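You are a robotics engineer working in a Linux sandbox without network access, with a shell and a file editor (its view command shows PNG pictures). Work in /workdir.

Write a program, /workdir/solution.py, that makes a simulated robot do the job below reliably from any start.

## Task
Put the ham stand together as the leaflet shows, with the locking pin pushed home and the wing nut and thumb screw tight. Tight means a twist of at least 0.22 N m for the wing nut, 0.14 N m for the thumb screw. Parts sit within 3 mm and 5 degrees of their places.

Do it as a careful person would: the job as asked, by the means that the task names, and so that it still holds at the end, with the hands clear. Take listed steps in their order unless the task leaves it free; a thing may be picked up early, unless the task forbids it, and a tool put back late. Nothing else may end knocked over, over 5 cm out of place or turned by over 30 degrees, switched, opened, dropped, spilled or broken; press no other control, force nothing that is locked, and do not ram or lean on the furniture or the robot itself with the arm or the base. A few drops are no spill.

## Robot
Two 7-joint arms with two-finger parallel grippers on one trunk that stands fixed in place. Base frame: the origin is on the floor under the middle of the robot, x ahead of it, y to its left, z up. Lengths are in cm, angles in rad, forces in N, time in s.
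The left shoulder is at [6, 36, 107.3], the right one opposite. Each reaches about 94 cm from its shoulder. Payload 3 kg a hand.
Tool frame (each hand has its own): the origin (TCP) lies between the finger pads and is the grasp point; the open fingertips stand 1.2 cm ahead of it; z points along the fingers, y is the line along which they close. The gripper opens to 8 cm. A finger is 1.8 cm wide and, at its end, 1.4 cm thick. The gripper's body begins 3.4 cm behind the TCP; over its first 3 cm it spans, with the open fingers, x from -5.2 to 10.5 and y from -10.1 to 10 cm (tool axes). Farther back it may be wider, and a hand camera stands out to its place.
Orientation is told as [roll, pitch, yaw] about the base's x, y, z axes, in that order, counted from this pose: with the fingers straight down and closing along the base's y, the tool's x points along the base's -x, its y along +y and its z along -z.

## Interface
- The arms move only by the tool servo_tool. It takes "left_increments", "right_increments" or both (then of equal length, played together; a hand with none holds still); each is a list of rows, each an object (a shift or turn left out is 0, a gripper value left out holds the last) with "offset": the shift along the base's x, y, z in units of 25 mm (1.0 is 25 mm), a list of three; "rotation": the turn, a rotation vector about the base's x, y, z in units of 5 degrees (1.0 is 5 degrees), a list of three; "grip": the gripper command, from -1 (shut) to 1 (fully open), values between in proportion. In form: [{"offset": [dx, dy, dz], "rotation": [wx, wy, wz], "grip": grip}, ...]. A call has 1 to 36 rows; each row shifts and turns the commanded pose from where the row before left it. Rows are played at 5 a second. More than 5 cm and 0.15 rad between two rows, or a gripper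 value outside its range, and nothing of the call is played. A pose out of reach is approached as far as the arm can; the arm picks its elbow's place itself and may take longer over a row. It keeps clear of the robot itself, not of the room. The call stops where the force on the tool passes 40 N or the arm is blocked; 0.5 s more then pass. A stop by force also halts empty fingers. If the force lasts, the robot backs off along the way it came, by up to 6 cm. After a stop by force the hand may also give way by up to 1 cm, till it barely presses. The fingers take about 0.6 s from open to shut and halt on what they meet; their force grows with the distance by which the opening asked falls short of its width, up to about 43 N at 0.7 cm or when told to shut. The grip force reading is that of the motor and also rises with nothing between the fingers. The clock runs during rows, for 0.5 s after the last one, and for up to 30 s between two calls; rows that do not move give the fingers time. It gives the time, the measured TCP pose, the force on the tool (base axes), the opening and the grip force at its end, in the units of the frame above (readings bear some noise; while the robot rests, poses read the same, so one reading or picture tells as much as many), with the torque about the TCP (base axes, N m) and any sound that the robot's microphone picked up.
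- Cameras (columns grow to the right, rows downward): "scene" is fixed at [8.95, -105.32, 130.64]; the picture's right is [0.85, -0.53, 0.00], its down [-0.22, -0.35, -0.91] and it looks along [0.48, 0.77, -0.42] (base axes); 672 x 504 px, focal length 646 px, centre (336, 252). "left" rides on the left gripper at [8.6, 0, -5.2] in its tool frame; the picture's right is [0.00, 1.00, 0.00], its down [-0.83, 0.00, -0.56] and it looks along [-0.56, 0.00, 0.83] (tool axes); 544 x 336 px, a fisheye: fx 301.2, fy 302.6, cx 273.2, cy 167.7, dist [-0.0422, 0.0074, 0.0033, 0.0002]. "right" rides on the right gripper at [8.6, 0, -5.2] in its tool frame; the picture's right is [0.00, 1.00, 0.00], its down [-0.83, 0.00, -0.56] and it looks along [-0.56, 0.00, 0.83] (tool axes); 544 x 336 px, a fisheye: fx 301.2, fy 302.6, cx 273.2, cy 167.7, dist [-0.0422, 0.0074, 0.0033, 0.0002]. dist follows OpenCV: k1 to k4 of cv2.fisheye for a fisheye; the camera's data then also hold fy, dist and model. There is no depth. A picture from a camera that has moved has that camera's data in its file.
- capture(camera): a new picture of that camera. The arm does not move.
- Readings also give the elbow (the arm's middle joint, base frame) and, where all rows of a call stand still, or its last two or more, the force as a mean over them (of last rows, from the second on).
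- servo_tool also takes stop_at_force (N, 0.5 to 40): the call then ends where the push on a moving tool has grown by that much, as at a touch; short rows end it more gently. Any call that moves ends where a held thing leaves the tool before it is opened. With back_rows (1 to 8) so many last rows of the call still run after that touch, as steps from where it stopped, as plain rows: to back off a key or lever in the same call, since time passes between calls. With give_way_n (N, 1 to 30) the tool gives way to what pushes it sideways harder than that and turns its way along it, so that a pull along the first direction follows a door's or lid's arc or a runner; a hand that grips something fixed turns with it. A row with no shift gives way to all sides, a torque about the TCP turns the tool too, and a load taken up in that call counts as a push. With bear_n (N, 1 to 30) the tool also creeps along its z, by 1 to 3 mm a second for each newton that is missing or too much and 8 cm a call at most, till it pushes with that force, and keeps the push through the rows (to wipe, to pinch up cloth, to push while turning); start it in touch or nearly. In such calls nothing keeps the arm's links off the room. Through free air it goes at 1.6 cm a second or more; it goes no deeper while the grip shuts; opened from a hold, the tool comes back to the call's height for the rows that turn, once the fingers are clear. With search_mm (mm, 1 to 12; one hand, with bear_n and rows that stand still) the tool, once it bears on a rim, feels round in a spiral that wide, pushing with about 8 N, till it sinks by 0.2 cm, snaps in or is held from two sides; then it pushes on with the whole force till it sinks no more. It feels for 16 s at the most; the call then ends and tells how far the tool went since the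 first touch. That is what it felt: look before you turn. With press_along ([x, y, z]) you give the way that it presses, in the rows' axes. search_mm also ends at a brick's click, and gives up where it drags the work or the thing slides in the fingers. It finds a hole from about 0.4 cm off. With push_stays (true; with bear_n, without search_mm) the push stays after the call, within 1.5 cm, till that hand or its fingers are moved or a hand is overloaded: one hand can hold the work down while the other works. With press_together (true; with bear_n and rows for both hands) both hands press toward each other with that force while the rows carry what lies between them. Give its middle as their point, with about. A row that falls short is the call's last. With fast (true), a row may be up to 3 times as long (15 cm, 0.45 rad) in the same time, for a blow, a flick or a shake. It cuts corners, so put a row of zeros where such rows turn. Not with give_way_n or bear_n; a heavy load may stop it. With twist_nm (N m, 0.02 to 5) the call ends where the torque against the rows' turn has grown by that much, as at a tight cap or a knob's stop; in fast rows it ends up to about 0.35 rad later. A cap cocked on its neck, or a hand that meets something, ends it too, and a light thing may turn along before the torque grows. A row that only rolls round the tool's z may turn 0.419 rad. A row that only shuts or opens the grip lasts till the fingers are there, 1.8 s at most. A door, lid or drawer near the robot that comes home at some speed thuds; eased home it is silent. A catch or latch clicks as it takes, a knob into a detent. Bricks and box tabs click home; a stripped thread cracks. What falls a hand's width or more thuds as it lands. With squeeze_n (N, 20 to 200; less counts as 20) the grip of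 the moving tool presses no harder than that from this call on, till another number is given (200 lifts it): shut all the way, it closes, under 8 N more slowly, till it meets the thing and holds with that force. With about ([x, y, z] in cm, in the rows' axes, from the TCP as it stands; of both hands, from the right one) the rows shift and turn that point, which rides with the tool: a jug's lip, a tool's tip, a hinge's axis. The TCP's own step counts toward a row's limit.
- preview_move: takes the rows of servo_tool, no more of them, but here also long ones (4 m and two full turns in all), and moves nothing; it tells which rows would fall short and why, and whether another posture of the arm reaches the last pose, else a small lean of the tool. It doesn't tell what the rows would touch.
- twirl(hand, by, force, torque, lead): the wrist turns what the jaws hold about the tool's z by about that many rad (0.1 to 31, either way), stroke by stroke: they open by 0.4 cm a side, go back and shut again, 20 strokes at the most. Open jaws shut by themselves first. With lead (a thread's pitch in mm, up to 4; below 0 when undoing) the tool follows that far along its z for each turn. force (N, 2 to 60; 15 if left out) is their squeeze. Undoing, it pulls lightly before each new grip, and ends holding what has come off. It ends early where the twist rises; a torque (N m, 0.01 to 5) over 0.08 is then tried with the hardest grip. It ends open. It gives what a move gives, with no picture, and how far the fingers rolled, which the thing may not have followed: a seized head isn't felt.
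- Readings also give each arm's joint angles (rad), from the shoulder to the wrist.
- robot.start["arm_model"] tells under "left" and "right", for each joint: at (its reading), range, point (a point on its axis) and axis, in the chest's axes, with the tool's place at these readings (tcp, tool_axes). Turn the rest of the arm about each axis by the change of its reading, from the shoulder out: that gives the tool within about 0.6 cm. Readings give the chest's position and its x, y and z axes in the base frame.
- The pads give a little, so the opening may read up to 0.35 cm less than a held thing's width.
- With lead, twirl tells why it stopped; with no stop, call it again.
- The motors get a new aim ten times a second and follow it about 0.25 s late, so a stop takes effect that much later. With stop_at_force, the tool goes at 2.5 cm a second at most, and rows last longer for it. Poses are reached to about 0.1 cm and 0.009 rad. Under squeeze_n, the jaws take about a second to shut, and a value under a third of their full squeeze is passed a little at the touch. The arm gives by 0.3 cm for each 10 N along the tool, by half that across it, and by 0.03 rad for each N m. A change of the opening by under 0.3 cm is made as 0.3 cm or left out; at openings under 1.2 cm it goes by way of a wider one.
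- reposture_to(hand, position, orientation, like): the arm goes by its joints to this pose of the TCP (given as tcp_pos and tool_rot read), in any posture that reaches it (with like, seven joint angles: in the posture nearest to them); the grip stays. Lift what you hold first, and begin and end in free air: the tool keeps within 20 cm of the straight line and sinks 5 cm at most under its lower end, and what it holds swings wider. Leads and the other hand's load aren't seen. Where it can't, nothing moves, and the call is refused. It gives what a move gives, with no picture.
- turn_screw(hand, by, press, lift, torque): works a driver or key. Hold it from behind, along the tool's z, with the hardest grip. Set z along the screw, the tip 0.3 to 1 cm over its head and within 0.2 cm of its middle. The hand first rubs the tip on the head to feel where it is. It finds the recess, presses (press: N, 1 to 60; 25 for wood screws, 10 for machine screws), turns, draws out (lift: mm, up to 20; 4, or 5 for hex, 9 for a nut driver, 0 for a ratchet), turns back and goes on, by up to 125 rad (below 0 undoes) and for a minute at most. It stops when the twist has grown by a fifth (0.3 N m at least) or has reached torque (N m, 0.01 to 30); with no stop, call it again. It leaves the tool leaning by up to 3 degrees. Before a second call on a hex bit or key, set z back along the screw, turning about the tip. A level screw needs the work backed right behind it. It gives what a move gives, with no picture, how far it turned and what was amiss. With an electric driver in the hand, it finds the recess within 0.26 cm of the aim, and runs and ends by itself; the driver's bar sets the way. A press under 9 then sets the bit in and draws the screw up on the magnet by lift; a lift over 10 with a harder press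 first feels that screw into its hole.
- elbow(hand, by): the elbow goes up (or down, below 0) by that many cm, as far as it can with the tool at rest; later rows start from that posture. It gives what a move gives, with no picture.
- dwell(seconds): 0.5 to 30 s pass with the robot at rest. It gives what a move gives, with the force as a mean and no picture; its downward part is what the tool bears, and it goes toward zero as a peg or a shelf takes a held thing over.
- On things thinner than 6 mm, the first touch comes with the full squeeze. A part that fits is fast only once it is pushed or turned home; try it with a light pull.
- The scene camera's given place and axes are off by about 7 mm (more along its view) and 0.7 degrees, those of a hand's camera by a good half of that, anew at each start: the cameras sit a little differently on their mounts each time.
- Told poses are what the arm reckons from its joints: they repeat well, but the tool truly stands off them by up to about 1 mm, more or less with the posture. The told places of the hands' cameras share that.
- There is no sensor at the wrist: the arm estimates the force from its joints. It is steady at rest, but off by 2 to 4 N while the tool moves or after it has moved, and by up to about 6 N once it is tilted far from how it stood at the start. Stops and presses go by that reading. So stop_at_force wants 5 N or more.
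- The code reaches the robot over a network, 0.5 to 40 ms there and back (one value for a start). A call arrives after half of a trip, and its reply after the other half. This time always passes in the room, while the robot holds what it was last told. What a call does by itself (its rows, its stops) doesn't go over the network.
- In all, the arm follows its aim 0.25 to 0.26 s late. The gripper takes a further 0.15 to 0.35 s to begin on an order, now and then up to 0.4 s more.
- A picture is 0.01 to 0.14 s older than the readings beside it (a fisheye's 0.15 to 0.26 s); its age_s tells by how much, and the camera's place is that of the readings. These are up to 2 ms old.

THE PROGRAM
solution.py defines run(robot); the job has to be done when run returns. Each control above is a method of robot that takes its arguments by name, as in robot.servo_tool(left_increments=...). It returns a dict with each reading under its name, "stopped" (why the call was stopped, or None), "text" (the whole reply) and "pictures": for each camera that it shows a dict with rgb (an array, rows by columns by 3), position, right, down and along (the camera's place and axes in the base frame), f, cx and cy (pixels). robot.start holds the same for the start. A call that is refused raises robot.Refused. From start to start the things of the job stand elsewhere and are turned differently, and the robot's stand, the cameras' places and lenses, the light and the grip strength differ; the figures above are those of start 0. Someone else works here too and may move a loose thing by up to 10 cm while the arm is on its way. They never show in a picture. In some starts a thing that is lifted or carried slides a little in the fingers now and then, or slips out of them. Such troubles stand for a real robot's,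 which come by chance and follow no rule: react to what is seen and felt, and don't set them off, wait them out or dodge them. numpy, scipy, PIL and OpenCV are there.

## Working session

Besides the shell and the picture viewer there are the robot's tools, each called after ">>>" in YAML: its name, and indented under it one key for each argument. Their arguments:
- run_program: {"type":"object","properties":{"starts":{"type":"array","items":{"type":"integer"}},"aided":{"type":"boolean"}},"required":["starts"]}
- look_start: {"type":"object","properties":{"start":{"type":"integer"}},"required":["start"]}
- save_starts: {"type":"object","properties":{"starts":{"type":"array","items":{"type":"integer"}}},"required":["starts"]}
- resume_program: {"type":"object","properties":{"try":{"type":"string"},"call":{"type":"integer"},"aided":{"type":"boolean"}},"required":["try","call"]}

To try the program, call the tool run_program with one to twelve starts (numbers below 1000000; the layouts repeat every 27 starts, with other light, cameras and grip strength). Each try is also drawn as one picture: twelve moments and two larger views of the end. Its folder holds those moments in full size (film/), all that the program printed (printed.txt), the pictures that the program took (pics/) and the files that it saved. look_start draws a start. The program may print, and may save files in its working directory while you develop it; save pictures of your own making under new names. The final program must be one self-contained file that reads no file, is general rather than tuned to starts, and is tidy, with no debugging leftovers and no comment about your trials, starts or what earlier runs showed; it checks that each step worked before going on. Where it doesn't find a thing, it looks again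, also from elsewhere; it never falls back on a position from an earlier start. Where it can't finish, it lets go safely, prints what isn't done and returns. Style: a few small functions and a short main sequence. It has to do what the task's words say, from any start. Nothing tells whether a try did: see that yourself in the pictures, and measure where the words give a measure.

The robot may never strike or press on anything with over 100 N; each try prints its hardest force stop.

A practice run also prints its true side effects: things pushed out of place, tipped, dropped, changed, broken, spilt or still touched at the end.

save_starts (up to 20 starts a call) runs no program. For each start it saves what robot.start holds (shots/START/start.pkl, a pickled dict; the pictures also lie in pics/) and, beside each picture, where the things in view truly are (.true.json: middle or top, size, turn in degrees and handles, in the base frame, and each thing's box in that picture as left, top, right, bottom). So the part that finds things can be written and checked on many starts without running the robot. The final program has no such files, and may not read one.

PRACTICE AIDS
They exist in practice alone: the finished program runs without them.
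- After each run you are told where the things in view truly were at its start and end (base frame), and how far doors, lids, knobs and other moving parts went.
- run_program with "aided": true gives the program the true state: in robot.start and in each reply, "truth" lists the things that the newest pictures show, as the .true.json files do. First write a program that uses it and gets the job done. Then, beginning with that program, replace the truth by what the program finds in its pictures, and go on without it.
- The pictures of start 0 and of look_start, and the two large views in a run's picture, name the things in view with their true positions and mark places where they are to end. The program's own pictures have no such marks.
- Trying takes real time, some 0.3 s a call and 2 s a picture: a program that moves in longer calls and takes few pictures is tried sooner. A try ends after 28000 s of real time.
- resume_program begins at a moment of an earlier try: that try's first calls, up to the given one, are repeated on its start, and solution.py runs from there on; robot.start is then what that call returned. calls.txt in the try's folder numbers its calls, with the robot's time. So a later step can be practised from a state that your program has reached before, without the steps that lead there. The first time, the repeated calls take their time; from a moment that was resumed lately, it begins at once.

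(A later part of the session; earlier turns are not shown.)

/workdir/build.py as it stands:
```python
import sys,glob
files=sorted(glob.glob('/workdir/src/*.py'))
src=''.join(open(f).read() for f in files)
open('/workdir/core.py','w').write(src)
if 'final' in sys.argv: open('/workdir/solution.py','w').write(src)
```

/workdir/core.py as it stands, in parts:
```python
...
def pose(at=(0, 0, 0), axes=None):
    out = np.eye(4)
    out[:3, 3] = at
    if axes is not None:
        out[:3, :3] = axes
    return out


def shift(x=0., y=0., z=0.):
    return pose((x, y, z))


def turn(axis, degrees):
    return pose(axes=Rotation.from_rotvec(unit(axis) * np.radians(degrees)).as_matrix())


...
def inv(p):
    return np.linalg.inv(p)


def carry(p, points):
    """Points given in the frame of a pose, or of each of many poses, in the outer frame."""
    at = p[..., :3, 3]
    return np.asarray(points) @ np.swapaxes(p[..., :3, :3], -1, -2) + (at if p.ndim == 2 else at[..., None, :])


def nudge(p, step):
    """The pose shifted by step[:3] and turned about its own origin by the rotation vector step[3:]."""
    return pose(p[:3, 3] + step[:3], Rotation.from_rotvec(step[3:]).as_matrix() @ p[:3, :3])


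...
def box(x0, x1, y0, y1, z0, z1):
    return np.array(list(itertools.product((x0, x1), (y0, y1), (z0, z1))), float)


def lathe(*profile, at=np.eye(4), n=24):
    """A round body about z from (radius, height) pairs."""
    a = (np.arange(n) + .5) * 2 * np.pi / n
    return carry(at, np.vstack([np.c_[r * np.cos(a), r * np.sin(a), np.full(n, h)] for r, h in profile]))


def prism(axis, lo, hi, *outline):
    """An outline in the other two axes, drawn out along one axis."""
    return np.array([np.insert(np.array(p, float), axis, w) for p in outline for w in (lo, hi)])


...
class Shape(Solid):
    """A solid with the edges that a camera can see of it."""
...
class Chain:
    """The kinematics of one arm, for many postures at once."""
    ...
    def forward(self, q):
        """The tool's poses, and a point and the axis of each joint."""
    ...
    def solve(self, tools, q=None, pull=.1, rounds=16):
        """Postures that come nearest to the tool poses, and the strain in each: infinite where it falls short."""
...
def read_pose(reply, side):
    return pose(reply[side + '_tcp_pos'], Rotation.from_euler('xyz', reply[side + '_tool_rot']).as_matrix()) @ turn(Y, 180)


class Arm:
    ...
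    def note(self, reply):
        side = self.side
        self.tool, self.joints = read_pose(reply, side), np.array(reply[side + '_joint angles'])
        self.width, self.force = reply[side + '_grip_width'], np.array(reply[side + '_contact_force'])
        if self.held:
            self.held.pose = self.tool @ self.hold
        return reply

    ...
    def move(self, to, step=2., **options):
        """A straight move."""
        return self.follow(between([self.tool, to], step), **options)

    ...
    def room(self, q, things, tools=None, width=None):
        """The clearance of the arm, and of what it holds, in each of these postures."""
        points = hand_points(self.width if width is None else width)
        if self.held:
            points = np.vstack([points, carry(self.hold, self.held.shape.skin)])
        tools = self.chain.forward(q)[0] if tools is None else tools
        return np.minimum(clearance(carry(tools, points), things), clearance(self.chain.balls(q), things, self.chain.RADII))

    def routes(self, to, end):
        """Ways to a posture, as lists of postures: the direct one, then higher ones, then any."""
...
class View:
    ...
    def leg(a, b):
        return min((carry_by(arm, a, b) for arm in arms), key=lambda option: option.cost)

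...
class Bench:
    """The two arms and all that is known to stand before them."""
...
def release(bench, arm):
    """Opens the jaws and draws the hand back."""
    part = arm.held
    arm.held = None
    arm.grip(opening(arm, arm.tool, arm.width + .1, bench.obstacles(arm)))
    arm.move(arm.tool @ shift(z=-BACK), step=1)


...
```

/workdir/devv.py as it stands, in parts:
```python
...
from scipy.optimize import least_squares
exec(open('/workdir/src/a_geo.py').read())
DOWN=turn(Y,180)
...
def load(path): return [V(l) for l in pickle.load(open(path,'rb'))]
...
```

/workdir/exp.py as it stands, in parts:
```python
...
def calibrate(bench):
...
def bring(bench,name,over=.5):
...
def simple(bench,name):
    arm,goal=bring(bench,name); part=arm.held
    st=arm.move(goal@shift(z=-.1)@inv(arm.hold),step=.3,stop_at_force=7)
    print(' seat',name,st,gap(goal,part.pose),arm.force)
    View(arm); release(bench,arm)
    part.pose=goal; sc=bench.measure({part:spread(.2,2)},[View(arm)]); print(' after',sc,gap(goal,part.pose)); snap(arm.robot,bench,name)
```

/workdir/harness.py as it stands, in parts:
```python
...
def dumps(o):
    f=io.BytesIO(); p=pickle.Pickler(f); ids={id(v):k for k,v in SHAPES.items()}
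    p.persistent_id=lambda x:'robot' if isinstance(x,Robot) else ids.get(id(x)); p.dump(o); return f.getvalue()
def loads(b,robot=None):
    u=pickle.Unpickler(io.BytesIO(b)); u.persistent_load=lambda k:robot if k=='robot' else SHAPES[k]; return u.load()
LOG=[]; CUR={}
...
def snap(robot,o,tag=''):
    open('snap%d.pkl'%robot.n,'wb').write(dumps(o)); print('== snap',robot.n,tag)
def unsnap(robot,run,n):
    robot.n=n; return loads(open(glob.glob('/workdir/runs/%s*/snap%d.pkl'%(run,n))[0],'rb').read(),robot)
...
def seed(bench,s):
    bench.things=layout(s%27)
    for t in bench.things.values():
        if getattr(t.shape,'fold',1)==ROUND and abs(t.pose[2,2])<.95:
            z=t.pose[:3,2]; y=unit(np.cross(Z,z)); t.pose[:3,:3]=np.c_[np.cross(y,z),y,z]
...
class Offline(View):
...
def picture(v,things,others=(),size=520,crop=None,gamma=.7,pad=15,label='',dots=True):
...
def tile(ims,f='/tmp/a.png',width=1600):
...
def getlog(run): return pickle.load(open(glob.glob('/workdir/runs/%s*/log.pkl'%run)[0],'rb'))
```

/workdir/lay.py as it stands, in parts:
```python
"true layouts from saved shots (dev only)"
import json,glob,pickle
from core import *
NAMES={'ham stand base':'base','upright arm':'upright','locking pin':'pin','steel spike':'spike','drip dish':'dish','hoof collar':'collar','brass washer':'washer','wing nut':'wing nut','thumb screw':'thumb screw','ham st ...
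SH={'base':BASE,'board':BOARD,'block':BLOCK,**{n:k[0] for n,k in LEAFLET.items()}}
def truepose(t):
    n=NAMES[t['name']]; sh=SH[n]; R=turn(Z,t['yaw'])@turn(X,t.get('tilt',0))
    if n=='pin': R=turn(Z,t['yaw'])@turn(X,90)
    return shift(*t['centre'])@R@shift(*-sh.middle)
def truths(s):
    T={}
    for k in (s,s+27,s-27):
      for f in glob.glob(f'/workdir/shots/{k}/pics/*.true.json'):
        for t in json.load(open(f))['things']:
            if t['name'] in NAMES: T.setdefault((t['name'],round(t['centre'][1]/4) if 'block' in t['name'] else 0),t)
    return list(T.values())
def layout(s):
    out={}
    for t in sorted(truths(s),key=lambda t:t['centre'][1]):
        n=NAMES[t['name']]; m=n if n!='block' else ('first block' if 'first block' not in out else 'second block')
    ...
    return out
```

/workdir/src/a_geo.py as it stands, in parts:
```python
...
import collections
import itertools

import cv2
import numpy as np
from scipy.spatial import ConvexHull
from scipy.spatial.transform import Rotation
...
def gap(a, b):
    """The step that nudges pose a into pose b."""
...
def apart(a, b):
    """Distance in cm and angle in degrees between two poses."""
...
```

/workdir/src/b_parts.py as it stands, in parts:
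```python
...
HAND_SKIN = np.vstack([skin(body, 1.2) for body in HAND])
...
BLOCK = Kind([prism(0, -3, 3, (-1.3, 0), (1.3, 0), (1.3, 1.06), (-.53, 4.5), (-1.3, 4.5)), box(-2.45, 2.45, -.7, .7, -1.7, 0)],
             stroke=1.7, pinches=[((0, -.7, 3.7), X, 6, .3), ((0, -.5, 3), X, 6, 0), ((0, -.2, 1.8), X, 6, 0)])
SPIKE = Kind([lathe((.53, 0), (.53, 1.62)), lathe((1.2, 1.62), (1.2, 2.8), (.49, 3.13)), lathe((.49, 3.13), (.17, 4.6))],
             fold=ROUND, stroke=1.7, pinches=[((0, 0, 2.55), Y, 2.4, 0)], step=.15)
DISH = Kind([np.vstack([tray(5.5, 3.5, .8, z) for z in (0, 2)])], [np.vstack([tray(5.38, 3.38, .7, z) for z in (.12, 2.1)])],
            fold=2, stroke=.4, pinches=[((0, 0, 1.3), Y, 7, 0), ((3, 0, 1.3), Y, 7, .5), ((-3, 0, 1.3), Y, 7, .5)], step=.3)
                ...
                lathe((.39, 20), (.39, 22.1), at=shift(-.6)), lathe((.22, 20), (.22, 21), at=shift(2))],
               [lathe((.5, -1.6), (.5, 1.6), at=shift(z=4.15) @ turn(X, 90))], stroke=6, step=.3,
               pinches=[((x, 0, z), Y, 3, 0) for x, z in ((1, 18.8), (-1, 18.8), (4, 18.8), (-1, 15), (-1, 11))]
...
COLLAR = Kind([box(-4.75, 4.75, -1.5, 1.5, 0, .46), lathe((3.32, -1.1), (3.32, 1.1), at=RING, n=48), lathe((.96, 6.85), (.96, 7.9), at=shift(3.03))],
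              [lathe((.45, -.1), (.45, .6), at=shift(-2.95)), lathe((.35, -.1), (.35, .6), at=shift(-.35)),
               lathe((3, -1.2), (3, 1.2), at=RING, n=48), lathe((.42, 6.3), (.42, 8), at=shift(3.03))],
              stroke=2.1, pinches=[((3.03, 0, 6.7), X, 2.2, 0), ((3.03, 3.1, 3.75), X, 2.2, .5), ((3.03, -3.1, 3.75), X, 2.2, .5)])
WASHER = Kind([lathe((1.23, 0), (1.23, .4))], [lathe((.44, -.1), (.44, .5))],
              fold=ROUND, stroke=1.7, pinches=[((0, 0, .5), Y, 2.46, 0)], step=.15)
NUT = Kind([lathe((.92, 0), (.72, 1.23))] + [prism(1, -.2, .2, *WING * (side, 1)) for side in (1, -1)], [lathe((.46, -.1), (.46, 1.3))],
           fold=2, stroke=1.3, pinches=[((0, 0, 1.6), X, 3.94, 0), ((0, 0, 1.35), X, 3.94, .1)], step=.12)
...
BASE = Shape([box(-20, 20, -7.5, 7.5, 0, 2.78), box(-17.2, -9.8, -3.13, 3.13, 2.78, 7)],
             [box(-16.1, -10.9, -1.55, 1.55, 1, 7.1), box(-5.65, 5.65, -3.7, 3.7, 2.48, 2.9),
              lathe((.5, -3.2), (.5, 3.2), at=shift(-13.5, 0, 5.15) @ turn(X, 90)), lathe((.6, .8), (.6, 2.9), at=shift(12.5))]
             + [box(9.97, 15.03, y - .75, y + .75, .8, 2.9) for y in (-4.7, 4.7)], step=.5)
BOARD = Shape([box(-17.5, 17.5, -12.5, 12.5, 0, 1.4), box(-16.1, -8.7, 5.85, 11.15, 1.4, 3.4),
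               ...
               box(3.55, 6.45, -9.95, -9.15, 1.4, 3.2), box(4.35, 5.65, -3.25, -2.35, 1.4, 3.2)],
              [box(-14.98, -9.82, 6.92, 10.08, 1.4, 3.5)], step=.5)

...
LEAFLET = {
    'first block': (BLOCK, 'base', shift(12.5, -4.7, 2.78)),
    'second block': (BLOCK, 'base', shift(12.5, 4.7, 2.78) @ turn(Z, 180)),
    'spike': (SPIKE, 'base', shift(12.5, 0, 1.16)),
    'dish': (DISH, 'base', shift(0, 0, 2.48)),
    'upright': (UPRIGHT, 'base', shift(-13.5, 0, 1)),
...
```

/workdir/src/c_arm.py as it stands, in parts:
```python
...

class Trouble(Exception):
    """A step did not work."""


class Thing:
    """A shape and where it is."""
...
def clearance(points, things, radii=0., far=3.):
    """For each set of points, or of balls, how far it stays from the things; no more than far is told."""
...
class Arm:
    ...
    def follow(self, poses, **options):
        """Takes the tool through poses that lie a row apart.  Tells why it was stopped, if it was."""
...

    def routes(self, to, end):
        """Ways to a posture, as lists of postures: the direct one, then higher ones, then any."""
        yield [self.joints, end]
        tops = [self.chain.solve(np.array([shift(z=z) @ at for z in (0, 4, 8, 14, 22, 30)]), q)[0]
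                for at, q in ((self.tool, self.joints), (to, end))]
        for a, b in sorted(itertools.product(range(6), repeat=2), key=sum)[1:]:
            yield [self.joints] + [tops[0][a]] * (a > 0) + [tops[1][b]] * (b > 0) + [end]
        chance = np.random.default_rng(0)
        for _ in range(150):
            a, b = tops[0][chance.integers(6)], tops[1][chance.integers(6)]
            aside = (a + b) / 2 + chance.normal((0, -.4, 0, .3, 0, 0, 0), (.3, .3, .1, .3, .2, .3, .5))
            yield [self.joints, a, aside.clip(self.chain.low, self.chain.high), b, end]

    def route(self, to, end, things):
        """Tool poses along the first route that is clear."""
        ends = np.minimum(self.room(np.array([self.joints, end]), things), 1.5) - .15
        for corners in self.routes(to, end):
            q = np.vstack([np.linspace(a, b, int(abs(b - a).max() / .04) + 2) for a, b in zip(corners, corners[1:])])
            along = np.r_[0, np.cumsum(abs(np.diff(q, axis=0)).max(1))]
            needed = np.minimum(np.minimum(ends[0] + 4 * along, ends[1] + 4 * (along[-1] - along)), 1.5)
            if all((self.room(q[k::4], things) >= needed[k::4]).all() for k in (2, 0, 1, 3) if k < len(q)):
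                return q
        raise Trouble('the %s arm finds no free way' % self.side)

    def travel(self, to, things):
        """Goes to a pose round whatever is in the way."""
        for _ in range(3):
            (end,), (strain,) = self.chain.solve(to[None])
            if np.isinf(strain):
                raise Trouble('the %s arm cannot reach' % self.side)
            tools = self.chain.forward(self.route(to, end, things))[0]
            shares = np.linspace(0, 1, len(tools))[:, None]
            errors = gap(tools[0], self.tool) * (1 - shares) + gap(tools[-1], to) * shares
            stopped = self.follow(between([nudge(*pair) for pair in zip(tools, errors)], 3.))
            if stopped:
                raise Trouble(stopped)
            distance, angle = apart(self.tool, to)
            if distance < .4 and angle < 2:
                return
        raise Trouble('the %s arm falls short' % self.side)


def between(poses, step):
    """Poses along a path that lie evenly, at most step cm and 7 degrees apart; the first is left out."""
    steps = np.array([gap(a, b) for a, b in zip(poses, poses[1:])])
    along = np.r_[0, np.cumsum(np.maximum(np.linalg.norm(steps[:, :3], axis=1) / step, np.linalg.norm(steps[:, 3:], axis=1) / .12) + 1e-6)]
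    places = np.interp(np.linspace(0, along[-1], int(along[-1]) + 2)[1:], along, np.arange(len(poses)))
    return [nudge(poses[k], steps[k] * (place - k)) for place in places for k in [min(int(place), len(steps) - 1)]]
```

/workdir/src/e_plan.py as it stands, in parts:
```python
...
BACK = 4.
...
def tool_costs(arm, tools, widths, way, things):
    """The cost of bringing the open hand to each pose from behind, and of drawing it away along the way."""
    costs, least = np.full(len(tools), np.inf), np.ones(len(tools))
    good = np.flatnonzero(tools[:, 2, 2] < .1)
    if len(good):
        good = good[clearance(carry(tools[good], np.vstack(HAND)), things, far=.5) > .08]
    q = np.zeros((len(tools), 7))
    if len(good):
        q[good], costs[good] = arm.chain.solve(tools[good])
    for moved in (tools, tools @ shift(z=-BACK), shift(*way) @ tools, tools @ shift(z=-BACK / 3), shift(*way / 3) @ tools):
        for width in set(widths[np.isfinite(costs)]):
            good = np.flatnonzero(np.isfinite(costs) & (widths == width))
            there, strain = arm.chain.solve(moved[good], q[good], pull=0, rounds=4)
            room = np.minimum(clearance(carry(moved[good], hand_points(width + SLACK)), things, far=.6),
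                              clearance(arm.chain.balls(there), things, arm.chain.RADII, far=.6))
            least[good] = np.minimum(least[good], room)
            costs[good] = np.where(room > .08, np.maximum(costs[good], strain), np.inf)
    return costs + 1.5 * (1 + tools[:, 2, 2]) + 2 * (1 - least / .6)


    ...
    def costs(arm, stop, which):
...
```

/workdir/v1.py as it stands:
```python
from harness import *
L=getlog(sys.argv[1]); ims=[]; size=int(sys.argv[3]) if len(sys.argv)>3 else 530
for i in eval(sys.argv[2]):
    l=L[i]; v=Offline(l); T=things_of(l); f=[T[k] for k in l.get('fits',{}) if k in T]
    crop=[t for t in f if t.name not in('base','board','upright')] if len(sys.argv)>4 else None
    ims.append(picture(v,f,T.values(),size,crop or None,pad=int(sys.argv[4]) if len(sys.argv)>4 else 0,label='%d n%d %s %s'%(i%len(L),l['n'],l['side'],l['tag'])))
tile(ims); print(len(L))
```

View /tmp/a.png

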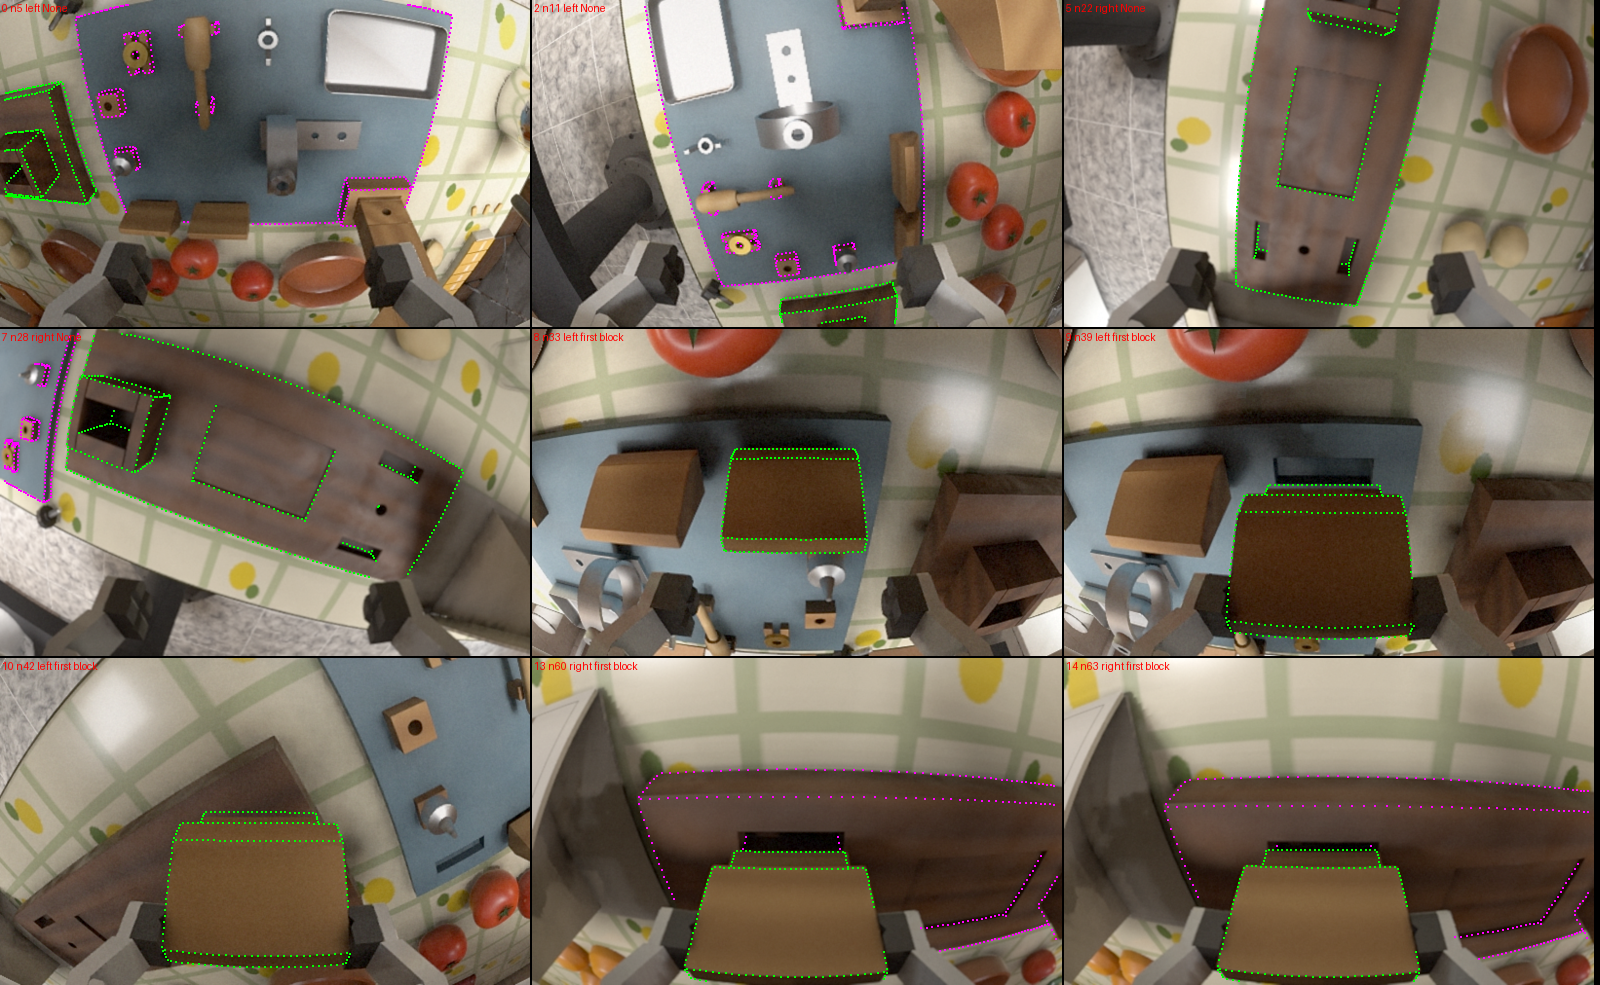

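```bash
cd /workdir; python - <<'E'
s=open('src/b_parts.py').read()
for a,b in [("for z in (.12, 2.1)","for z in (.12, 2)"),("lathe((.5, -1.6), (.5, 1.6)","lathe((.5, -1.5), (.5, 1.5)"),("(.45, -.1), (.45, .6)","(.45, 0), (.45, .46)"),("(.35, -.1), (.35, .6)","(.35, 0), (.35, .46)"),
 ("(3, -1.2), (3, 1.2)","(3, -1.1), (3, 1.1)"),("(.42, 6.3), (.42, 8)","(.42, 6.3), (.42, 7.9)"),("(.44, -.1), (.44, .5)","(.44, 0), (.44, .4)"),("(.46, -.1), (.46, 1.3)","(.46, 0), (.46, 1.23)"),
 ("1, 7.1)","1, 7)"),("2.48, 2.9)","2.48, 2.78)"),("(.5, -3.2), (.5, 3.2)","(.5, -3.13), (.5, 3.13)"),("(.6, .8), (.6, 2.9)","(.6, .8), (.6, 2.78)"),("y + .75, .8, 2.9)","y + .75, 1.2, 2.78)"),("10.08, 1.4, 3.5)]","10.08, 1.4, 3.4)]\n              + [box(x - 2.53, x + 2.53, 9.15, 10.65, .5, 1.4) for x in (4.5, 12.5)]"),
 ("shift(12.5, -4.7, 2.78)","shift(12.5, -4.7, 2.9)"),("shift(12.5, 4.7, 2.78)","shift(12.5, 4.7, 2.9)")]:
    assert a in s,a; s=s.replace(a,b)
open('src/b_parts.py','w').write(s)
E
cat > fake.py <<'E'
"dev only: kinematic stand-in for the robot; no pictures"
from harness import *
import harness
class Fake(Robot):
    class Refused(Exception): pass
    def __init__(s,k):
        s.start=pickle.load(open(f'/workdir/shots/{k}/start.pkl','rb')); s.s={a:b for a,b in s.start.items() if a not in('pictures','arm_model')}; s.n=0; s.truth={}; s.rows=0
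        s.ch={h:Chain(s.start,h) for h in('left','right')}; s.want=0; s.worst=(9,None)
        for h,c in s.ch.items(): c.low,c.high=np.transpose(s.start['arm_model'][h]['range'])+[[.03],[-.03]]; c.low[3]=.5
    def dwell(s,**k): s.n+=1; return dict(s.s,stopped=None,text='')
    def capture(s,camera): s.n+=1; return dict(pictures={camera:s.start['pictures'][camera]})
    def servo_tool(s,about=None,**k):
        s.n+=1
        for h,c in s.ch.items():
            rows=k.get(h+'_increments'); 
            if not rows: continue
            assert len(rows)<=36
            T=read_pose(s.s,h); q=np.array(s.s[h+'_joint angles']); s.rows+=len(rows)
            for r in rows:
                st=np.r_[np.array(r.get('offset',(0,0,0)))*2.5,np.radians(r.get('rotation',(0,0,0)))*5]
                assert np.linalg.norm(st[:3])<5 and np.linalg.norm(st[3:])<.42
                T=nudge(T,st); q=c.solve(T[None],q,pull=0,rounds=3)[0][0]
                if 'grip' in r: s.s[h+'_grip_width']=max((r['grip']+1)*4,s.want-.08 if r['grip']<=-1 else 0)
            T=c.forward(q[None])[0][0]; s.s[h+'_tcp_pos']=list(T[:3,3]); s.s[h+'_tool_rot']=list(Rotation.from_matrix((T@turn(Y,180))[:3,:3]).as_euler('xyz')); s.s[h+'_joint angles']=list(q)
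        return dict(s.s,stopped=None,text='')
core.fit=lambda loose,*a,**k:np.ones(len(loose))*.5
E
cat > t8.py <<'E'
from fake import *
import exp,contextlib
_pick=exp.pick
def pick(bench,leg,part):
    leg.arm.robot.want=leg.grasp.width; T=leg.source.pose@leg.grasp.tool; CUR['txt']+=leg.arm.side[0]; _pick(bench,leg,part); CUR['txt']+='%.0f'%np.degrees(np.arccos(-leg.arm.tool[2,2].clip(-1,1)))
exp.pick=pick; exp.snap=lambda*a:0
for s in map(int,sys.argv[1:]):
    robot=Fake(s); bench=Bench(robot); seed(bench,s); t0=time.time(); CUR['txt']=''
    with contextlib.redirect_stdout(io.StringIO()):
      exp.calibrate(bench)
      for n in LEAFLET:
        CUR['txt']+=' '+n[:5]+':'
        try:
            arm,goal=exp.bring(bench,n); part=arm.held; arm.move(goal@inv(arm.hold)); release(bench,arm); part.pose=goal
        except Trouble as e:
            CUR['txt']+='FAIL(%s@%s)'%(str(e)[:22],'/'.join(f.name for f in traceback.extract_tb(e.__traceback__)[2:4])); open('/tmp/fail_%d_%s.pkl'%(s,n[:3]),'wb').write(dumps((bench,robot.s)))
            for a in bench.arms: a.held=None; robot.s.update({k:v for k,v in robot.start.items() if k.startswith(a.side)}); a.note(robot.s)
            bench.things[n].pose=bench.things[LEAFLET[n][1]].pose@LEAFLET[n][2]
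    print(s,'%.0fs n%d r%d'%(time.time()-t0,robot.n,robot.rows),CUR['txt'],flush=True); LOG.clear()
E
python build.py; export OMP_NUM_THREADS=1; python t8.py 10 9
```

```text
10 18s n256 r1279  first:l0r0 secon:lFAIL(the left arm finds no @pick/pick) spike:r15 dish:l30 uprig:l15 pin:r30 colla:l15 washe:r0 wing :l0 thumb:r44r0
9 14s n248 r1033  first:r15r0 secon:lFAIL(the left arm finds no @pick/pick) spike:r0 dish:r30 uprig:l45 pin:l30 colla:l0r0 washe:r0 wing :r0 thumb:r0
```

```bash
cd /workdir; cat > t9.py <<'E'
from fake import *
import exp
s=int(sys.argv[1]); robot=Fake(s); bench,robot.s=loads(open('/tmp/fail_%d_%s.pkl'%(s,sys.argv[2][:3]),'rb').read(),robot)
_route=Arm.route
def route(self,to,end,things):
    try: return _route(self,to,end,things)
    except Trouble:
        print('from',self.tool[:3,3],self.joints,'to',to[:3,3],end)
        for q in (self.joints,end): print(sorted((round(float(self.room(q[None],[t])[0]),2),t.name) for t in things)[:3])
        for c,_ in zip(self.routes(to,end),range(40)):
            q=np.vstack([np.linspace(a,b,12) for a,b in zip(c,c[1:])]); r=np.array([self.room(q,[t]) for t in things]); 
            if _%6==0: print(r.min(0).round(1),things[r.min(1).argmin()].name)
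        raise
Arm.route=route
_pick=exp.pick
def pick(bench,leg,part): robot.want=leg.grasp.width; _pick(bench,leg,part)
exp.pick=pick
exp.bring(bench,sys.argv[2])
E
python t9.py 10 'second block' 2>&1 | head -30
```

```text
from [ 40.  45. 114.] [-0.046 -0.671 -0.173  2.508 -0.112  1.298 -0.151] to [81.2 22.5 88.4] [ 0.177  0.906  0.     1.164  0.001  1.071 -2.964]
[(3.0, 'base'), (3.0, 'board'), (3.0, 'collar')]
[(0.86, 'upright'), (1.0, 'second block'), (3.0, 'base')]
[ 3.   3.   3.   3.   3.   3.   3.   3.   2.7  0.7 -1.3  0.9] upright
[ 3.   3.   3.   3.   3.   3.   3.   3.   3.   3.   3.   3.   3.   3.   1.9  0.6 -0.4 -0.4 -0.4  0.  -0.4 -0.4 -0.   0.9] upright
[ 3.   3.   3.   3.   3.   3.   3.   3.   3.   3.   3.   3.   3.   3.   3.   3.   3.   3.   3.   3.   3.   3.   1.  -0.4 -0.4 -0.4 -0.4 -0.4  0.  -0.4 -0.4 -0.4 -0.4 -0.2  0.4  0.9] upright
[ 3.   3.   3.   3.   3.   3.   3.   3.   3.   3.   3.   3.   3.   3.   3.   3.   3.   3.   3.   3.   3.   3.   1.1 -0.4 -0.4 -0.4 -0.4 -0.4  0.  -0.4 -0.4 -0.4 -0.4 -0.2  0.4  0.9] upright
[ 3.   3.   3.   3.   3.   3.   3.   3.   3.   3.   3.   3.   3.   3.   3.   3.   3.   3.   3.   3.   3.   3.   1.5 -0.4 -0.4 -0.4 -0.4 -0.4  0.  -0.4 -0.4 -0.4 -0.4 -0.2  0.4  0.9] upright
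[ 3.   3.   3.   3.   3.   3.   3.   3.   3.   3.   3.   3.   3.   3.   3.   3.   3.   3.   3.   3.   3.   3.   3.   3.   3.   3.   3.   3.   3.   3.   3.   0.7 -0.3 -0.3 -0.4  0.9] upright
[ 3.   3.   3.   3.   3.   3.   3.   3.   3.   3.   3.   3.   3.   3.   3.   3.   3.   3.   3.   3.   3.   3.   3.   3.   3.   3.   3.   3.   3.   3.   3.   3.   3.   3.   3.   3.   3.   3.   1.9
  0.6 -0.4 -0.4 -0.4  0.  -0.4 -0.4 -0.   0.9] upright
Traceback (most recent call last):
  File "/workdir/t9.py", line 18, in <module>
    exp.bring(bench,sys.argv[2])
    ~~~~~~~~~^^^^^^^^^^^^^^^^^^^
  File "/workdir/exp.py", line 24, in bring
    pick(bench,leg,part)
    ~~~~^^^^^^^^^^^^^^^^
  File "/workdir/t9.py", line 16, in pick
    def pick(bench,leg,part): robot.want=leg.grasp.width; _pick(bench,leg,part)
                                                          ~~~~~^^^^^^^^^^^^^^^^
  File "/workdir/core.py", line 791, in pick
    arm.travel(part.pose @ grasp.tool @ shift(z=-BACK), bench.obstacles(arm, part) + [part])
    ~~~~~~~~~~^^^^^^^^^^^^^^^^^^^^^^^^^^^^^^^^^^^^^^^^^^^^^^^^^^^^^^^^^^^^^^^^^^^^^^^^^^^^^^
  File "/workdir/core.py", line 471, in travel
    tools = self.chain.forward(self.route(to, end, things))[0]
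                               ~~~~~~~~~~^^^^^^^^^^^^^^^^^
  File "/workdir/t9.py", line 6, in route
    try: return _route(self,to,end,things)
                ~~~~~~^^^^^^^^^^^^^^^^^^^^
```

```bash
cd /workdir; python - <<'E'
s=open('src/c_arm.py').read()
old=s[s.index('    def routes('):s.index('def between(')]
new='''    def route(self, to, end, things):
        """The shortest clear chain of straight joint moves to a posture, by way of postures round both ends."""
        offsets = np.vstack([np.outer((3, 6, 10, 15, 22, 30), Z), np.random.default_rng(0).normal((-4, 0, 8), 8, (50, 3))])
        nodes = np.vstack([self.chain.solve(np.array([shift(*offset) @ at for offset in offsets]), q)[0]
                           for at, q in ((self.tool, self.joints), (to, end))])
        nodes = np.vstack([self.joints, end, nodes[self.room(nodes, things) > MARGIN]])
        rooms = np.minimum(self.room(nodes, things) - .15, MARGIN)
        lengths = np.linalg.norm((nodes[:, None] - nodes) * (1, 1, .7, .7, .4, .4, .2), axis=2) + .1

        @functools.cache
        def clear(a, b):
            way = abs(nodes[b] - nodes[a]).max()
            share = np.linspace(0, 1, int(way / .03) + 3)
            needed = np.minimum(np.minimum(rooms[a] + 3 * way * share, rooms[b] + 3 * way * (1 - share)), MARGIN - .15)
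            q = nodes[a] + share[:, None] * (nodes[b] - nodes[a])
            return all((self.room(q[k::3], things) >= needed[k::3]).all() for k in (1, 0, 2))

        for _ in range(600):
            before, path = dijkstra(lengths, indices=0, return_predecessors=True)[1], [1]
            if before[1] < 0:
                break
            while path[0]:
                path.insert(0, before[path[0]])
            blocked = next((edge for edge in zip(path, path[1:]) if not clear(*edge)), None)
            if not blocked:
                return nodes[path]
            lengths[blocked] = 0
        raise Trouble('the %s arm finds no free way' % self.side)

    def travel(self, to, things):
        """Goes to a pose round whatever is in the way."""
        for _ in range(3):
            (end,), (strain,) = self.chain.solve(to[None])
            if np.isinf(strain):
                raise Trouble('the %s arm cannot reach' % self.side)
            corners, poses = self.route(to, end, things), [self.tool]
            for a, b in zip(corners, corners[1:]):
                tools = self.chain.forward(np.linspace(a, b, 30))[0]
                errors = np.linspace(gap(tools[0], poses[-1]), gap(tools[-1], to) * (b == end).all(), 30)
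                poses += between([nudge(*pair) for pair in zip(tools, errors)], 3.)
                poses.append(poses[-1])
            stopped = self.follow(poses[1:])
            if stopped:
                raise Trouble(stopped)
            distance, angle = apart(self.tool, to)
            if distance < .4 and angle < 2:
                return
        raise Trouble('the %s arm falls short' % self.side)


'''
s=s.replace(old,new).replace("class Trouble(Exception):","MARGIN = 1.6\n\n\nclass Trouble(Exception):")
open('src/c_arm.py','w').write(s)
s=open('src/a_geo.py').read()
s=s.replace("import itertools\n","import functools\nimport itertools\n").replace("from scipy.spatial import","from scipy.sparse.csgraph import dijkstra\nfrom scipy.spatial import")
open('src/a_geo.py','w').write(s)
E
python build.py; export OMP_NUM_THREADS=1; python t8.py 10 9
cat > solution.py <<'E'
import sys; sys.path.insert(0,'/workdir')
from exp import *
@main
def run(robot):
    bench=unsnap(robot,'008',71); CUR['bench']=bench
    for n in ('second block','spike','dish','upright'): simple(bench,n)
    arm,goal=bring(bench,'pin'); snap(robot,bench,'pin hover')
E
```

```text
10 22s n257 r1351  first:l0r0 secon:lFAIL(the left arm finds no @pick/pick) spike:r15 dish:l30 uprig:l15 pin:r30 colla:l15 washe:r0 wing :l0 thumb:r44r0
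9 21s n285 r1309  first:r15r0 secon:l15r0 spike:r0 dish:r30 uprig:l45 pin:l30 colla:l0r0 washe:r0 wing :r0 thumb:r0
```

>>> resume_program:
  try: "008_start10"
  call: 71
  aided: true

```text
start 10: the program ran to its end; ended at 130 s after 2 calls; force stops 0; side effects: none; picture: runs/009_start10/film.png
truly, at the start (base frame, cm): ham stand base middle [72.8, -15.0, 83.5], turned -91.0 degrees; upright arm middle [80.0, 37.1, 92.4], turned -90.0 degrees; locking pin middle [65.7, 22.0, 83.2], turned -90.0 degrees; cradle block middle [81.4, 22.5, 83.6], turned -90.0 degrees; cradle block middle [81.4, 14.5, 83.6], turned -90.0 degrees; steel spike middle [74.5, 12.5, 82.9], turned -90.0 degrees; drip dish middle [63.7, 37.5, 82.4], turned -90.0 degrees; hoof collar middle [72.0, 31.5, 85.3], turned -90.0 degrees; brass washer middle [63.5, 16.2, 82.4], turned -90.0 degrees; wing nut middle [63.0, 27.5, 82.5], turned 0.0 degrees; thumb screw middle [58.0, 7.9, 81.5], turned -147.0 degrees; ham stand parts board middle [71.5, 27.0, 81.7], turned -90.0 degrees; coffee pot middle [69.0, 58.0, 90.0], turned -40.0 degrees
truly, at the end (base frame, cm): ham stand base middle [72.8, -15.0, 83.5], turned -91.0 degrees; upright arm middle [80.0, 37.1, 92.4], turned -90.0 degrees; locking pin middle [65.7, 22.0, 83.2], turned -90.0 degrees; cradle block middle [81.4, 22.5, 83.6], turned -90.0 degrees; cradle block middle [68.1, -27.5, 84.3], turned -90.0 degrees; steel spike middle [74.5, 12.5, 82.9], turned -90.0 degrees; drip dish middle [63.7, 37.5, 82.4], turned -90.0 degrees; hoof collar middle [72.0, 31.5, 85.3], turned -90.0 degrees; brass washer middle [63.5, 16.2, 82.4], turned -90.0 degrees; wing nut middle [63.0, 27.5, 82.5], turned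 0.0 degrees; thumb screw middle [58.0, 7.9, 81.5], turned -147.0 degrees; coffee pot middle [69.0, 58.0, 90.0], turned -40.0 degrees; leaflet middle [69.5, -58.6, 93.3], turned -89.0 degrees
  for n in ('second block','spike','dish','upright'): simple(bench,n)
                                                        ~~~~~~^^^^^^^^^
  File "/workdir/exp.py", line 29, in simple
    arm,goal=bring(bench,name); part=arm.held
             ~~~~~^^^^^^^^^^^^
  File "/workdir/exp.py", line 24, in bring
    pick(bench,leg,part)
    ~~~~^^^^^^^^^^^^^^^^
  File "/workdir/core.py", line 804, in pick
    arm.travel(part.pose @ grasp.tool @ shift(z=-BACK), bench.obstacles(arm, part) + [part])
    ~~~~~~~~~~^^^^^^^^^^^^^^^^^^^^^^^^^^^^^^^^^^^^^^^^^^^^^^^^^^^^^^^^^^^^^^^^^^^^^^^^^^^^^^
  File "/workdir/core.py", line 481, in travel
    corners, poses = self.route(to, end, things), [self.tool]
                     ~~~~~~~~~~^^^^^^^^^^^^^^^^^
  File "/workdir/core.py", line 473, in route
    raise Trouble('the %s arm finds no free way' % self.side)
core.Trouble: the left arm finds no free way

real 6s
```

```bash
cd /workdir
python - <<'E'
s=open('t9.py').read()
a=s.index("        for c,_ in zip"); b=s.index("        raise\n")
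s=s[:a]+"""        for d in((0,0,1),(0,0,2),(0,-1,0),(0,-2,0),(-1,0,0),(-3,0,0),(-3,-3,3),(-5,0,5)):
            q=self.chain.solve((shift(*d)@to)[None],end)[0]; print(d,sorted((round(float(self.room(q,[t])[0]),2),t.name) for t in things)[:2])
"""+s[b:]
open('t9.py','w').write(s)
E
python t9.py 10 'second block' 2>&1 | head -12
```

```text
from [ 40.  45. 114.] [-0.035 -0.673 -0.182  2.508 -0.118  1.299 -0.145] to [81.2 22.5 88.4] [ 0.177  0.906  0.     1.164  0.001  1.071 -2.964]
[(3.0, 'base'), (3.0, 'board'), (3.0, 'collar')]
[(0.86, 'upright'), (1.0, 'second block'), (3.0, 'base')]
(0, 0, 1) [(0.15, 'upright'), (1.45, 'second block')]
(0, 0, 2) [(-0.45, 'upright'), (2.45, 'second block')]
(0, -1, 0) [(0.45, 'second block'), (1.56, 'upright')]
(0, -2, 0) [(0.45, 'second block'), (2.26, 'upright')]
(-1, 0, 0) [(0.86, 'upright'), (1.0, 'second block')]
(-3, 0, 0) [(0.86, 'upright'), (1.0, 'second block')]
(-3, -3, 3) [(2.55, 'upright'), (3.0, 'base')]
(-5, 0, 5) [(-0.45, 'upright'), (2.9, 'collar')]
Traceback (most recent call last):
```

```bash
cd /workdir; python - <<'E'
s=open('src/c_arm.py').read()
s=s.replace("""        offsets = np.vstack([np.outer((3, 6, 10, 15, 22, 30), Z), np.random.default_rng(0).normal((-4, 0, 8), 8, (50, 3))])
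""","""        scattered = np.random.default_rng(0).normal((-.5, 0, 1), 1, (60, 3)) * np.linspace(1.5, 9, 60)[:, None]
        offsets = np.vstack([np.outer((3, 6, 10, 15, 22, 30), Z), scattered])
""")
s=s.replace("""            blocked = next((edge for edge in zip(path, path[1:]) if not clear(*edge)), None)
""","""            edges = sorted(zip(path, path[1:]), key=lambda edge: rooms[list(edge)].min())
            blocked = next((edge for edge in edges if not clear(*edge)), None)
""")
open('src/c_arm.py','w').write(s)
s=open('src/b_parts.py').read()
s=s.replace("((0, -.2, 1.8), X, 6, 0)]","((0, -.2, 1.8), X, 6, 0), ((0, 0, .9), Y, 2.6, .5)]")
open('src/b_parts.py','w').write(s)
s=open('src/e_plan.py').read()
s=s.replace("""    return costs + 1.5 * (1 + tools[:, 2, 2])""","""    good = np.flatnonzero(np.isfinite(costs))
    if len(good):
        costs[good] += 1.5 * (clearance(carry(shift(z=5) @ tools[good] @ shift(z=-BACK), HAND_SKIN), things, far=1.) < 1)
    return costs + 1.5 * (1 + tools[:, 2, 2])""")
open('src/e_plan.py','w').write(s)
E
python build.py; export OMP_NUM_THREADS=1; python t8.py 10 9 13 5
cat > t10.py <<'E'
from harness import *
L=getlog('005'); 
class Ar: pass
import devv
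off=pickle.load(open('off0.pkl','rb'))
ims=[]
SHEET=Shape([prism(0,-21,21,(-9.65,0),(-9.45,0),(0.2,26.5),(0,26.5)),box(-21,21,-9.65,9.65,0,.2)],step=.6)
t=Thing('leaflet',SHEET,shift(67.8,-60.2,80)@turn(Z,-93))
for i in (6,12,13,14,15):
    l=L[i]; h=l['hand']; v=Offline(dict(lens=l['pic'],tool=read_pose(l['state'],h),width=8,mount=nudge(devv.MOUNT,off[h]),side=h)); ims.append(picture(v,[t],size=790))
tile(ims[:4])
E
python t10.py
```

```text
10 38s n293 r1526  first:l0r0 secon:l0r0 spike:r15 dish:l30 uprig:l15 pin:r30 colla:l15 washe:r0 wing :l0 thumb:r44r0
9 30s n285 r1291  first:r15r0 secon:l15r0 spike:r0 dish:r30 uprig:l45 pin:l30 colla:l0r0 washe:r0 wing :r0 thumb:r0
13 40s n235 r1148  first:l15 secon:l0r0 spike:r0 dish:l0 uprig:l0 pin:r30 colla:l0 washe:r0 wing :FAIL(no way to grasp it and@plan) thumb:l0
5 44s n251 r1239  first:l15r0 secon:l0r0 spike:r0 dish:r15 uprig:l15 pin:l30 colla:r30 washe:r0 wing :FAIL(no way to grasp it and@plan) thumb:r0
```

View /tmp/a.png

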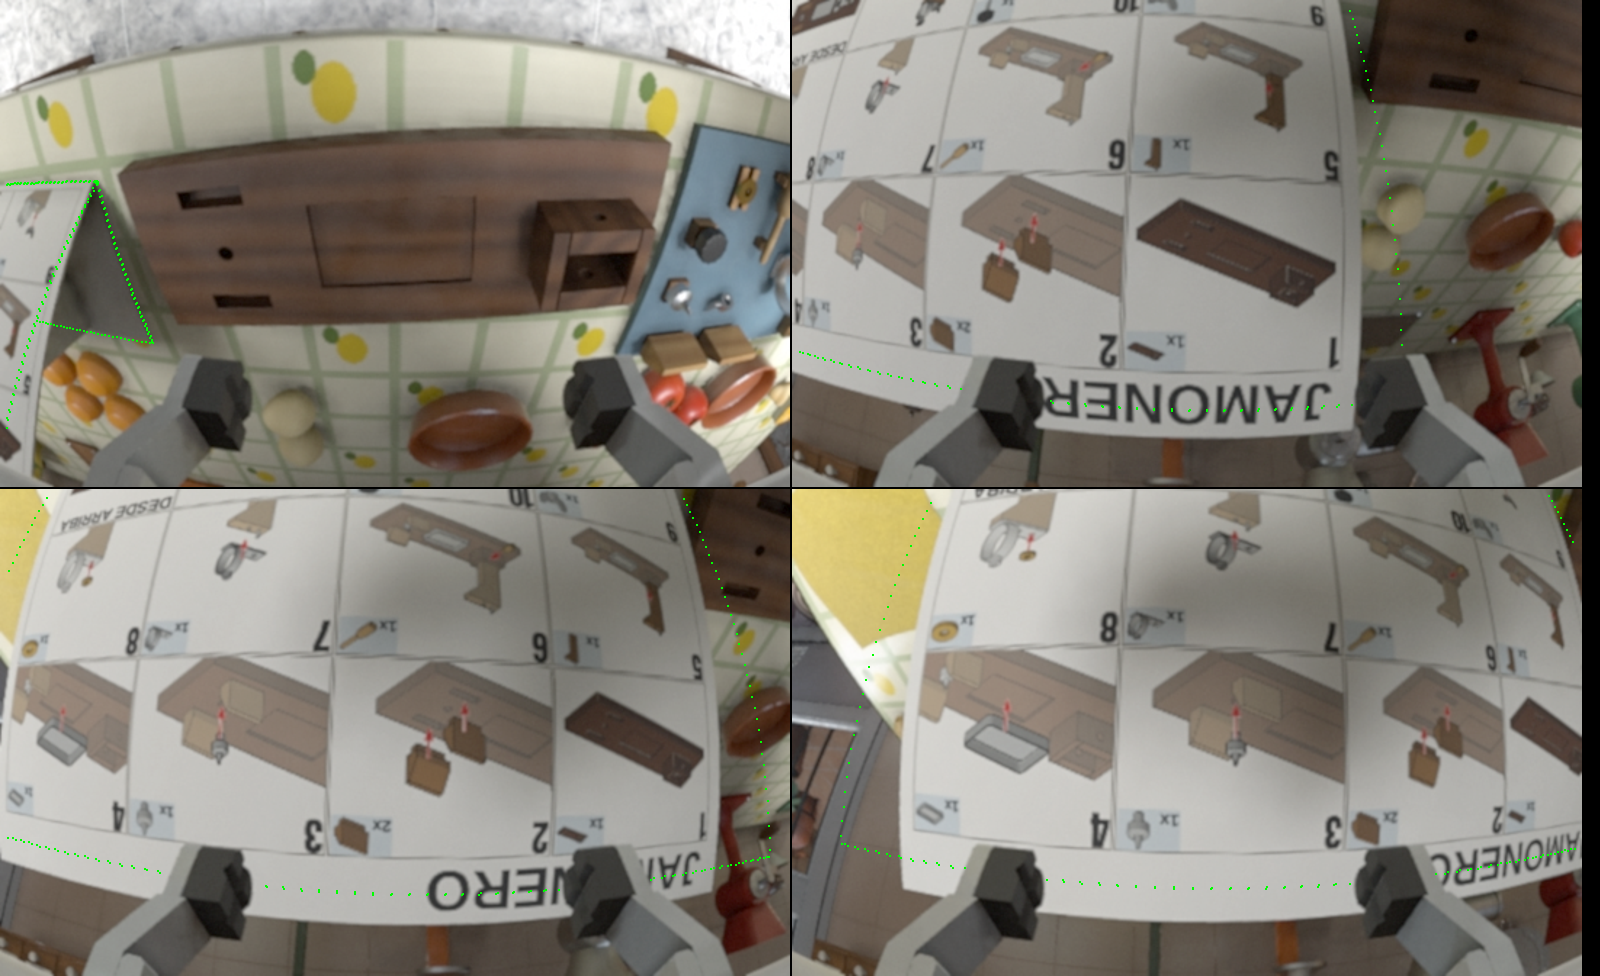

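>>> resume_program:
  try: "008_start10"
  call: 71
  aided: true

```text
start 10: the program ran to its end; ended at 132 s after 2 calls; force stops 0; side effects: none; picture: runs/010_start10/film.png
truly, at the start (base frame, cm): ham stand base middle [72.8, -15.0, 83.5], turned -91.0 degrees; upright arm middle [80.0, 37.1, 92.4], turned -90.0 degrees; locking pin middle [65.7, 22.0, 83.2], turned -90.0 degrees; cradle block middle [81.4, 22.5, 83.6], turned -90.0 degrees; cradle block middle [81.4, 14.5, 83.6], turned -90.0 degrees; steel spike middle [74.5, 12.5, 82.9], turned -90.0 degrees; drip dish middle [63.7, 37.5, 82.4], turned -90.0 degrees; hoof collar middle [72.0, 31.5, 85.3], turned -90.0 degrees; brass washer middle [63.5, 16.2, 82.4], turned -90.0 degrees; wing nut middle [63.0, 27.5, 82.5], turned 0.0 degrees; thumb screw middle [58.0, 7.9, 81.5], turned -147.0 degrees; ham stand parts board middle [71.5, 27.0, 81.7], turned -90.0 degrees; coffee pot middle [69.0, 58.0, 90.0], turned -40.0 degrees
truly, at the end (base frame, cm): ham stand base middle [72.8, -15.0, 83.5], turned -91.0 degrees; upright arm middle [80.0, 37.1, 92.4], turned -90.0 degrees; locking pin middle [65.7, 22.0, 83.2], turned -90.0 degrees; cradle block middle [81.4, 22.5, 83.6], turned -90.0 degrees; cradle block middle [68.1, -27.5, 84.3], turned -90.0 degrees; steel spike middle [74.5, 12.5, 82.9], turned -90.0 degrees; drip dish middle [63.7, 37.5, 82.4], turned -90.0 degrees; hoof collar middle [72.0, 31.5, 85.3], turned -90.0 degrees; brass washer middle [63.5, 16.2, 82.4], turned -90.0 degrees; wing nut middle [63.0, 27.5, 82.5], turned 0.0 degrees; thumb screw middle [58.0, 7.9, 81.5], turned -147.0 degrees; coffee pot middle [69.0, 58.0, 90.0], turned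 -40.0 degrees; leaflet middle [69.5, -58.6, 93.3], turned -89.0 degrees
  for n in ('second block','spike','dish','upright'): simple(bench,n)
                                                        ~~~~~~^^^^^^^^^
  File "/workdir/exp.py", line 29, in simple
    arm,goal=bring(bench,name); part=arm.held
             ~~~~~^^^^^^^^^^^^
  File "/workdir/exp.py", line 24, in bring
    pick(bench,leg,part)
    ~~~~^^^^^^^^^^^^^^^^
  File "/workdir/core.py", line 809, in pick
    arm.travel(part.pose @ grasp.tool @ shift(z=-BACK), bench.obstacles(arm, part) + [part])
    ~~~~~~~~~~^^^^^^^^^^^^^^^^^^^^^^^^^^^^^^^^^^^^^^^^^^^^^^^^^^^^^^^^^^^^^^^^^^^^^^^^^^^^^^
  File "/workdir/core.py", line 483, in travel
    corners, poses = self.route(to, end, things), [self.tool]
                     ~~~~~~~~~~^^^^^^^^^^^^^^^^^
  File "/workdir/core.py", line 475, in route
    raise Trouble('the %s arm finds no free way' % self.side)
core.Trouble: the left arm finds no free way

real 9s
```

```bash
cd /workdir; cut -c1-230 $(ls -d runs/* | tail -1)/printed.txt | sed 's/the force on the tool changed by as much as was asked.*as far along as the tool got/FORCE/'; tail -2 $(ls -d runs/* | tail -1)/calls.txt
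```

```text
  for n in ('second block','spike','dish','upright'): simple(bench,n)
                                                        ~~~~~~^^^^^^^^^
  File "/workdir/exp.py", line 29, in simple
    arm,goal=bring(bench,name); part=arm.held
             ~~~~~^^^^^^^^^^^^
  File "/workdir/exp.py", line 24, in bring
    pick(bench,leg,part)
    ~~~~^^^^^^^^^^^^^^^^
  File "/workdir/core.py", line 809, in pick
    arm.travel(part.pose @ grasp.tool @ shift(z=-BACK), bench.obstacles(arm, part) + [part])
    ~~~~~~~~~~^^^^^^^^^^^^^^^^^^^^^^^^^^^^^^^^^^^^^^^^^^^^^^^^^^^^^^^^^^^^^^^^^^^^^^^^^^^^^^
  File "/workdir/core.py", line 483, in travel
    corners, poses = self.route(to, end, things), [self.tool]
                     ~~~~~~~~~~^^^^^^^^^^^^^^^^^
  File "/workdir/core.py", line 475, in route
    raise Trouble('the %s arm finds no free way' % self.side)
core.Trouble: the left arm finds no free way

real 9s
72 131.1 s servo_tool
73 132.4 s servo_tool
```

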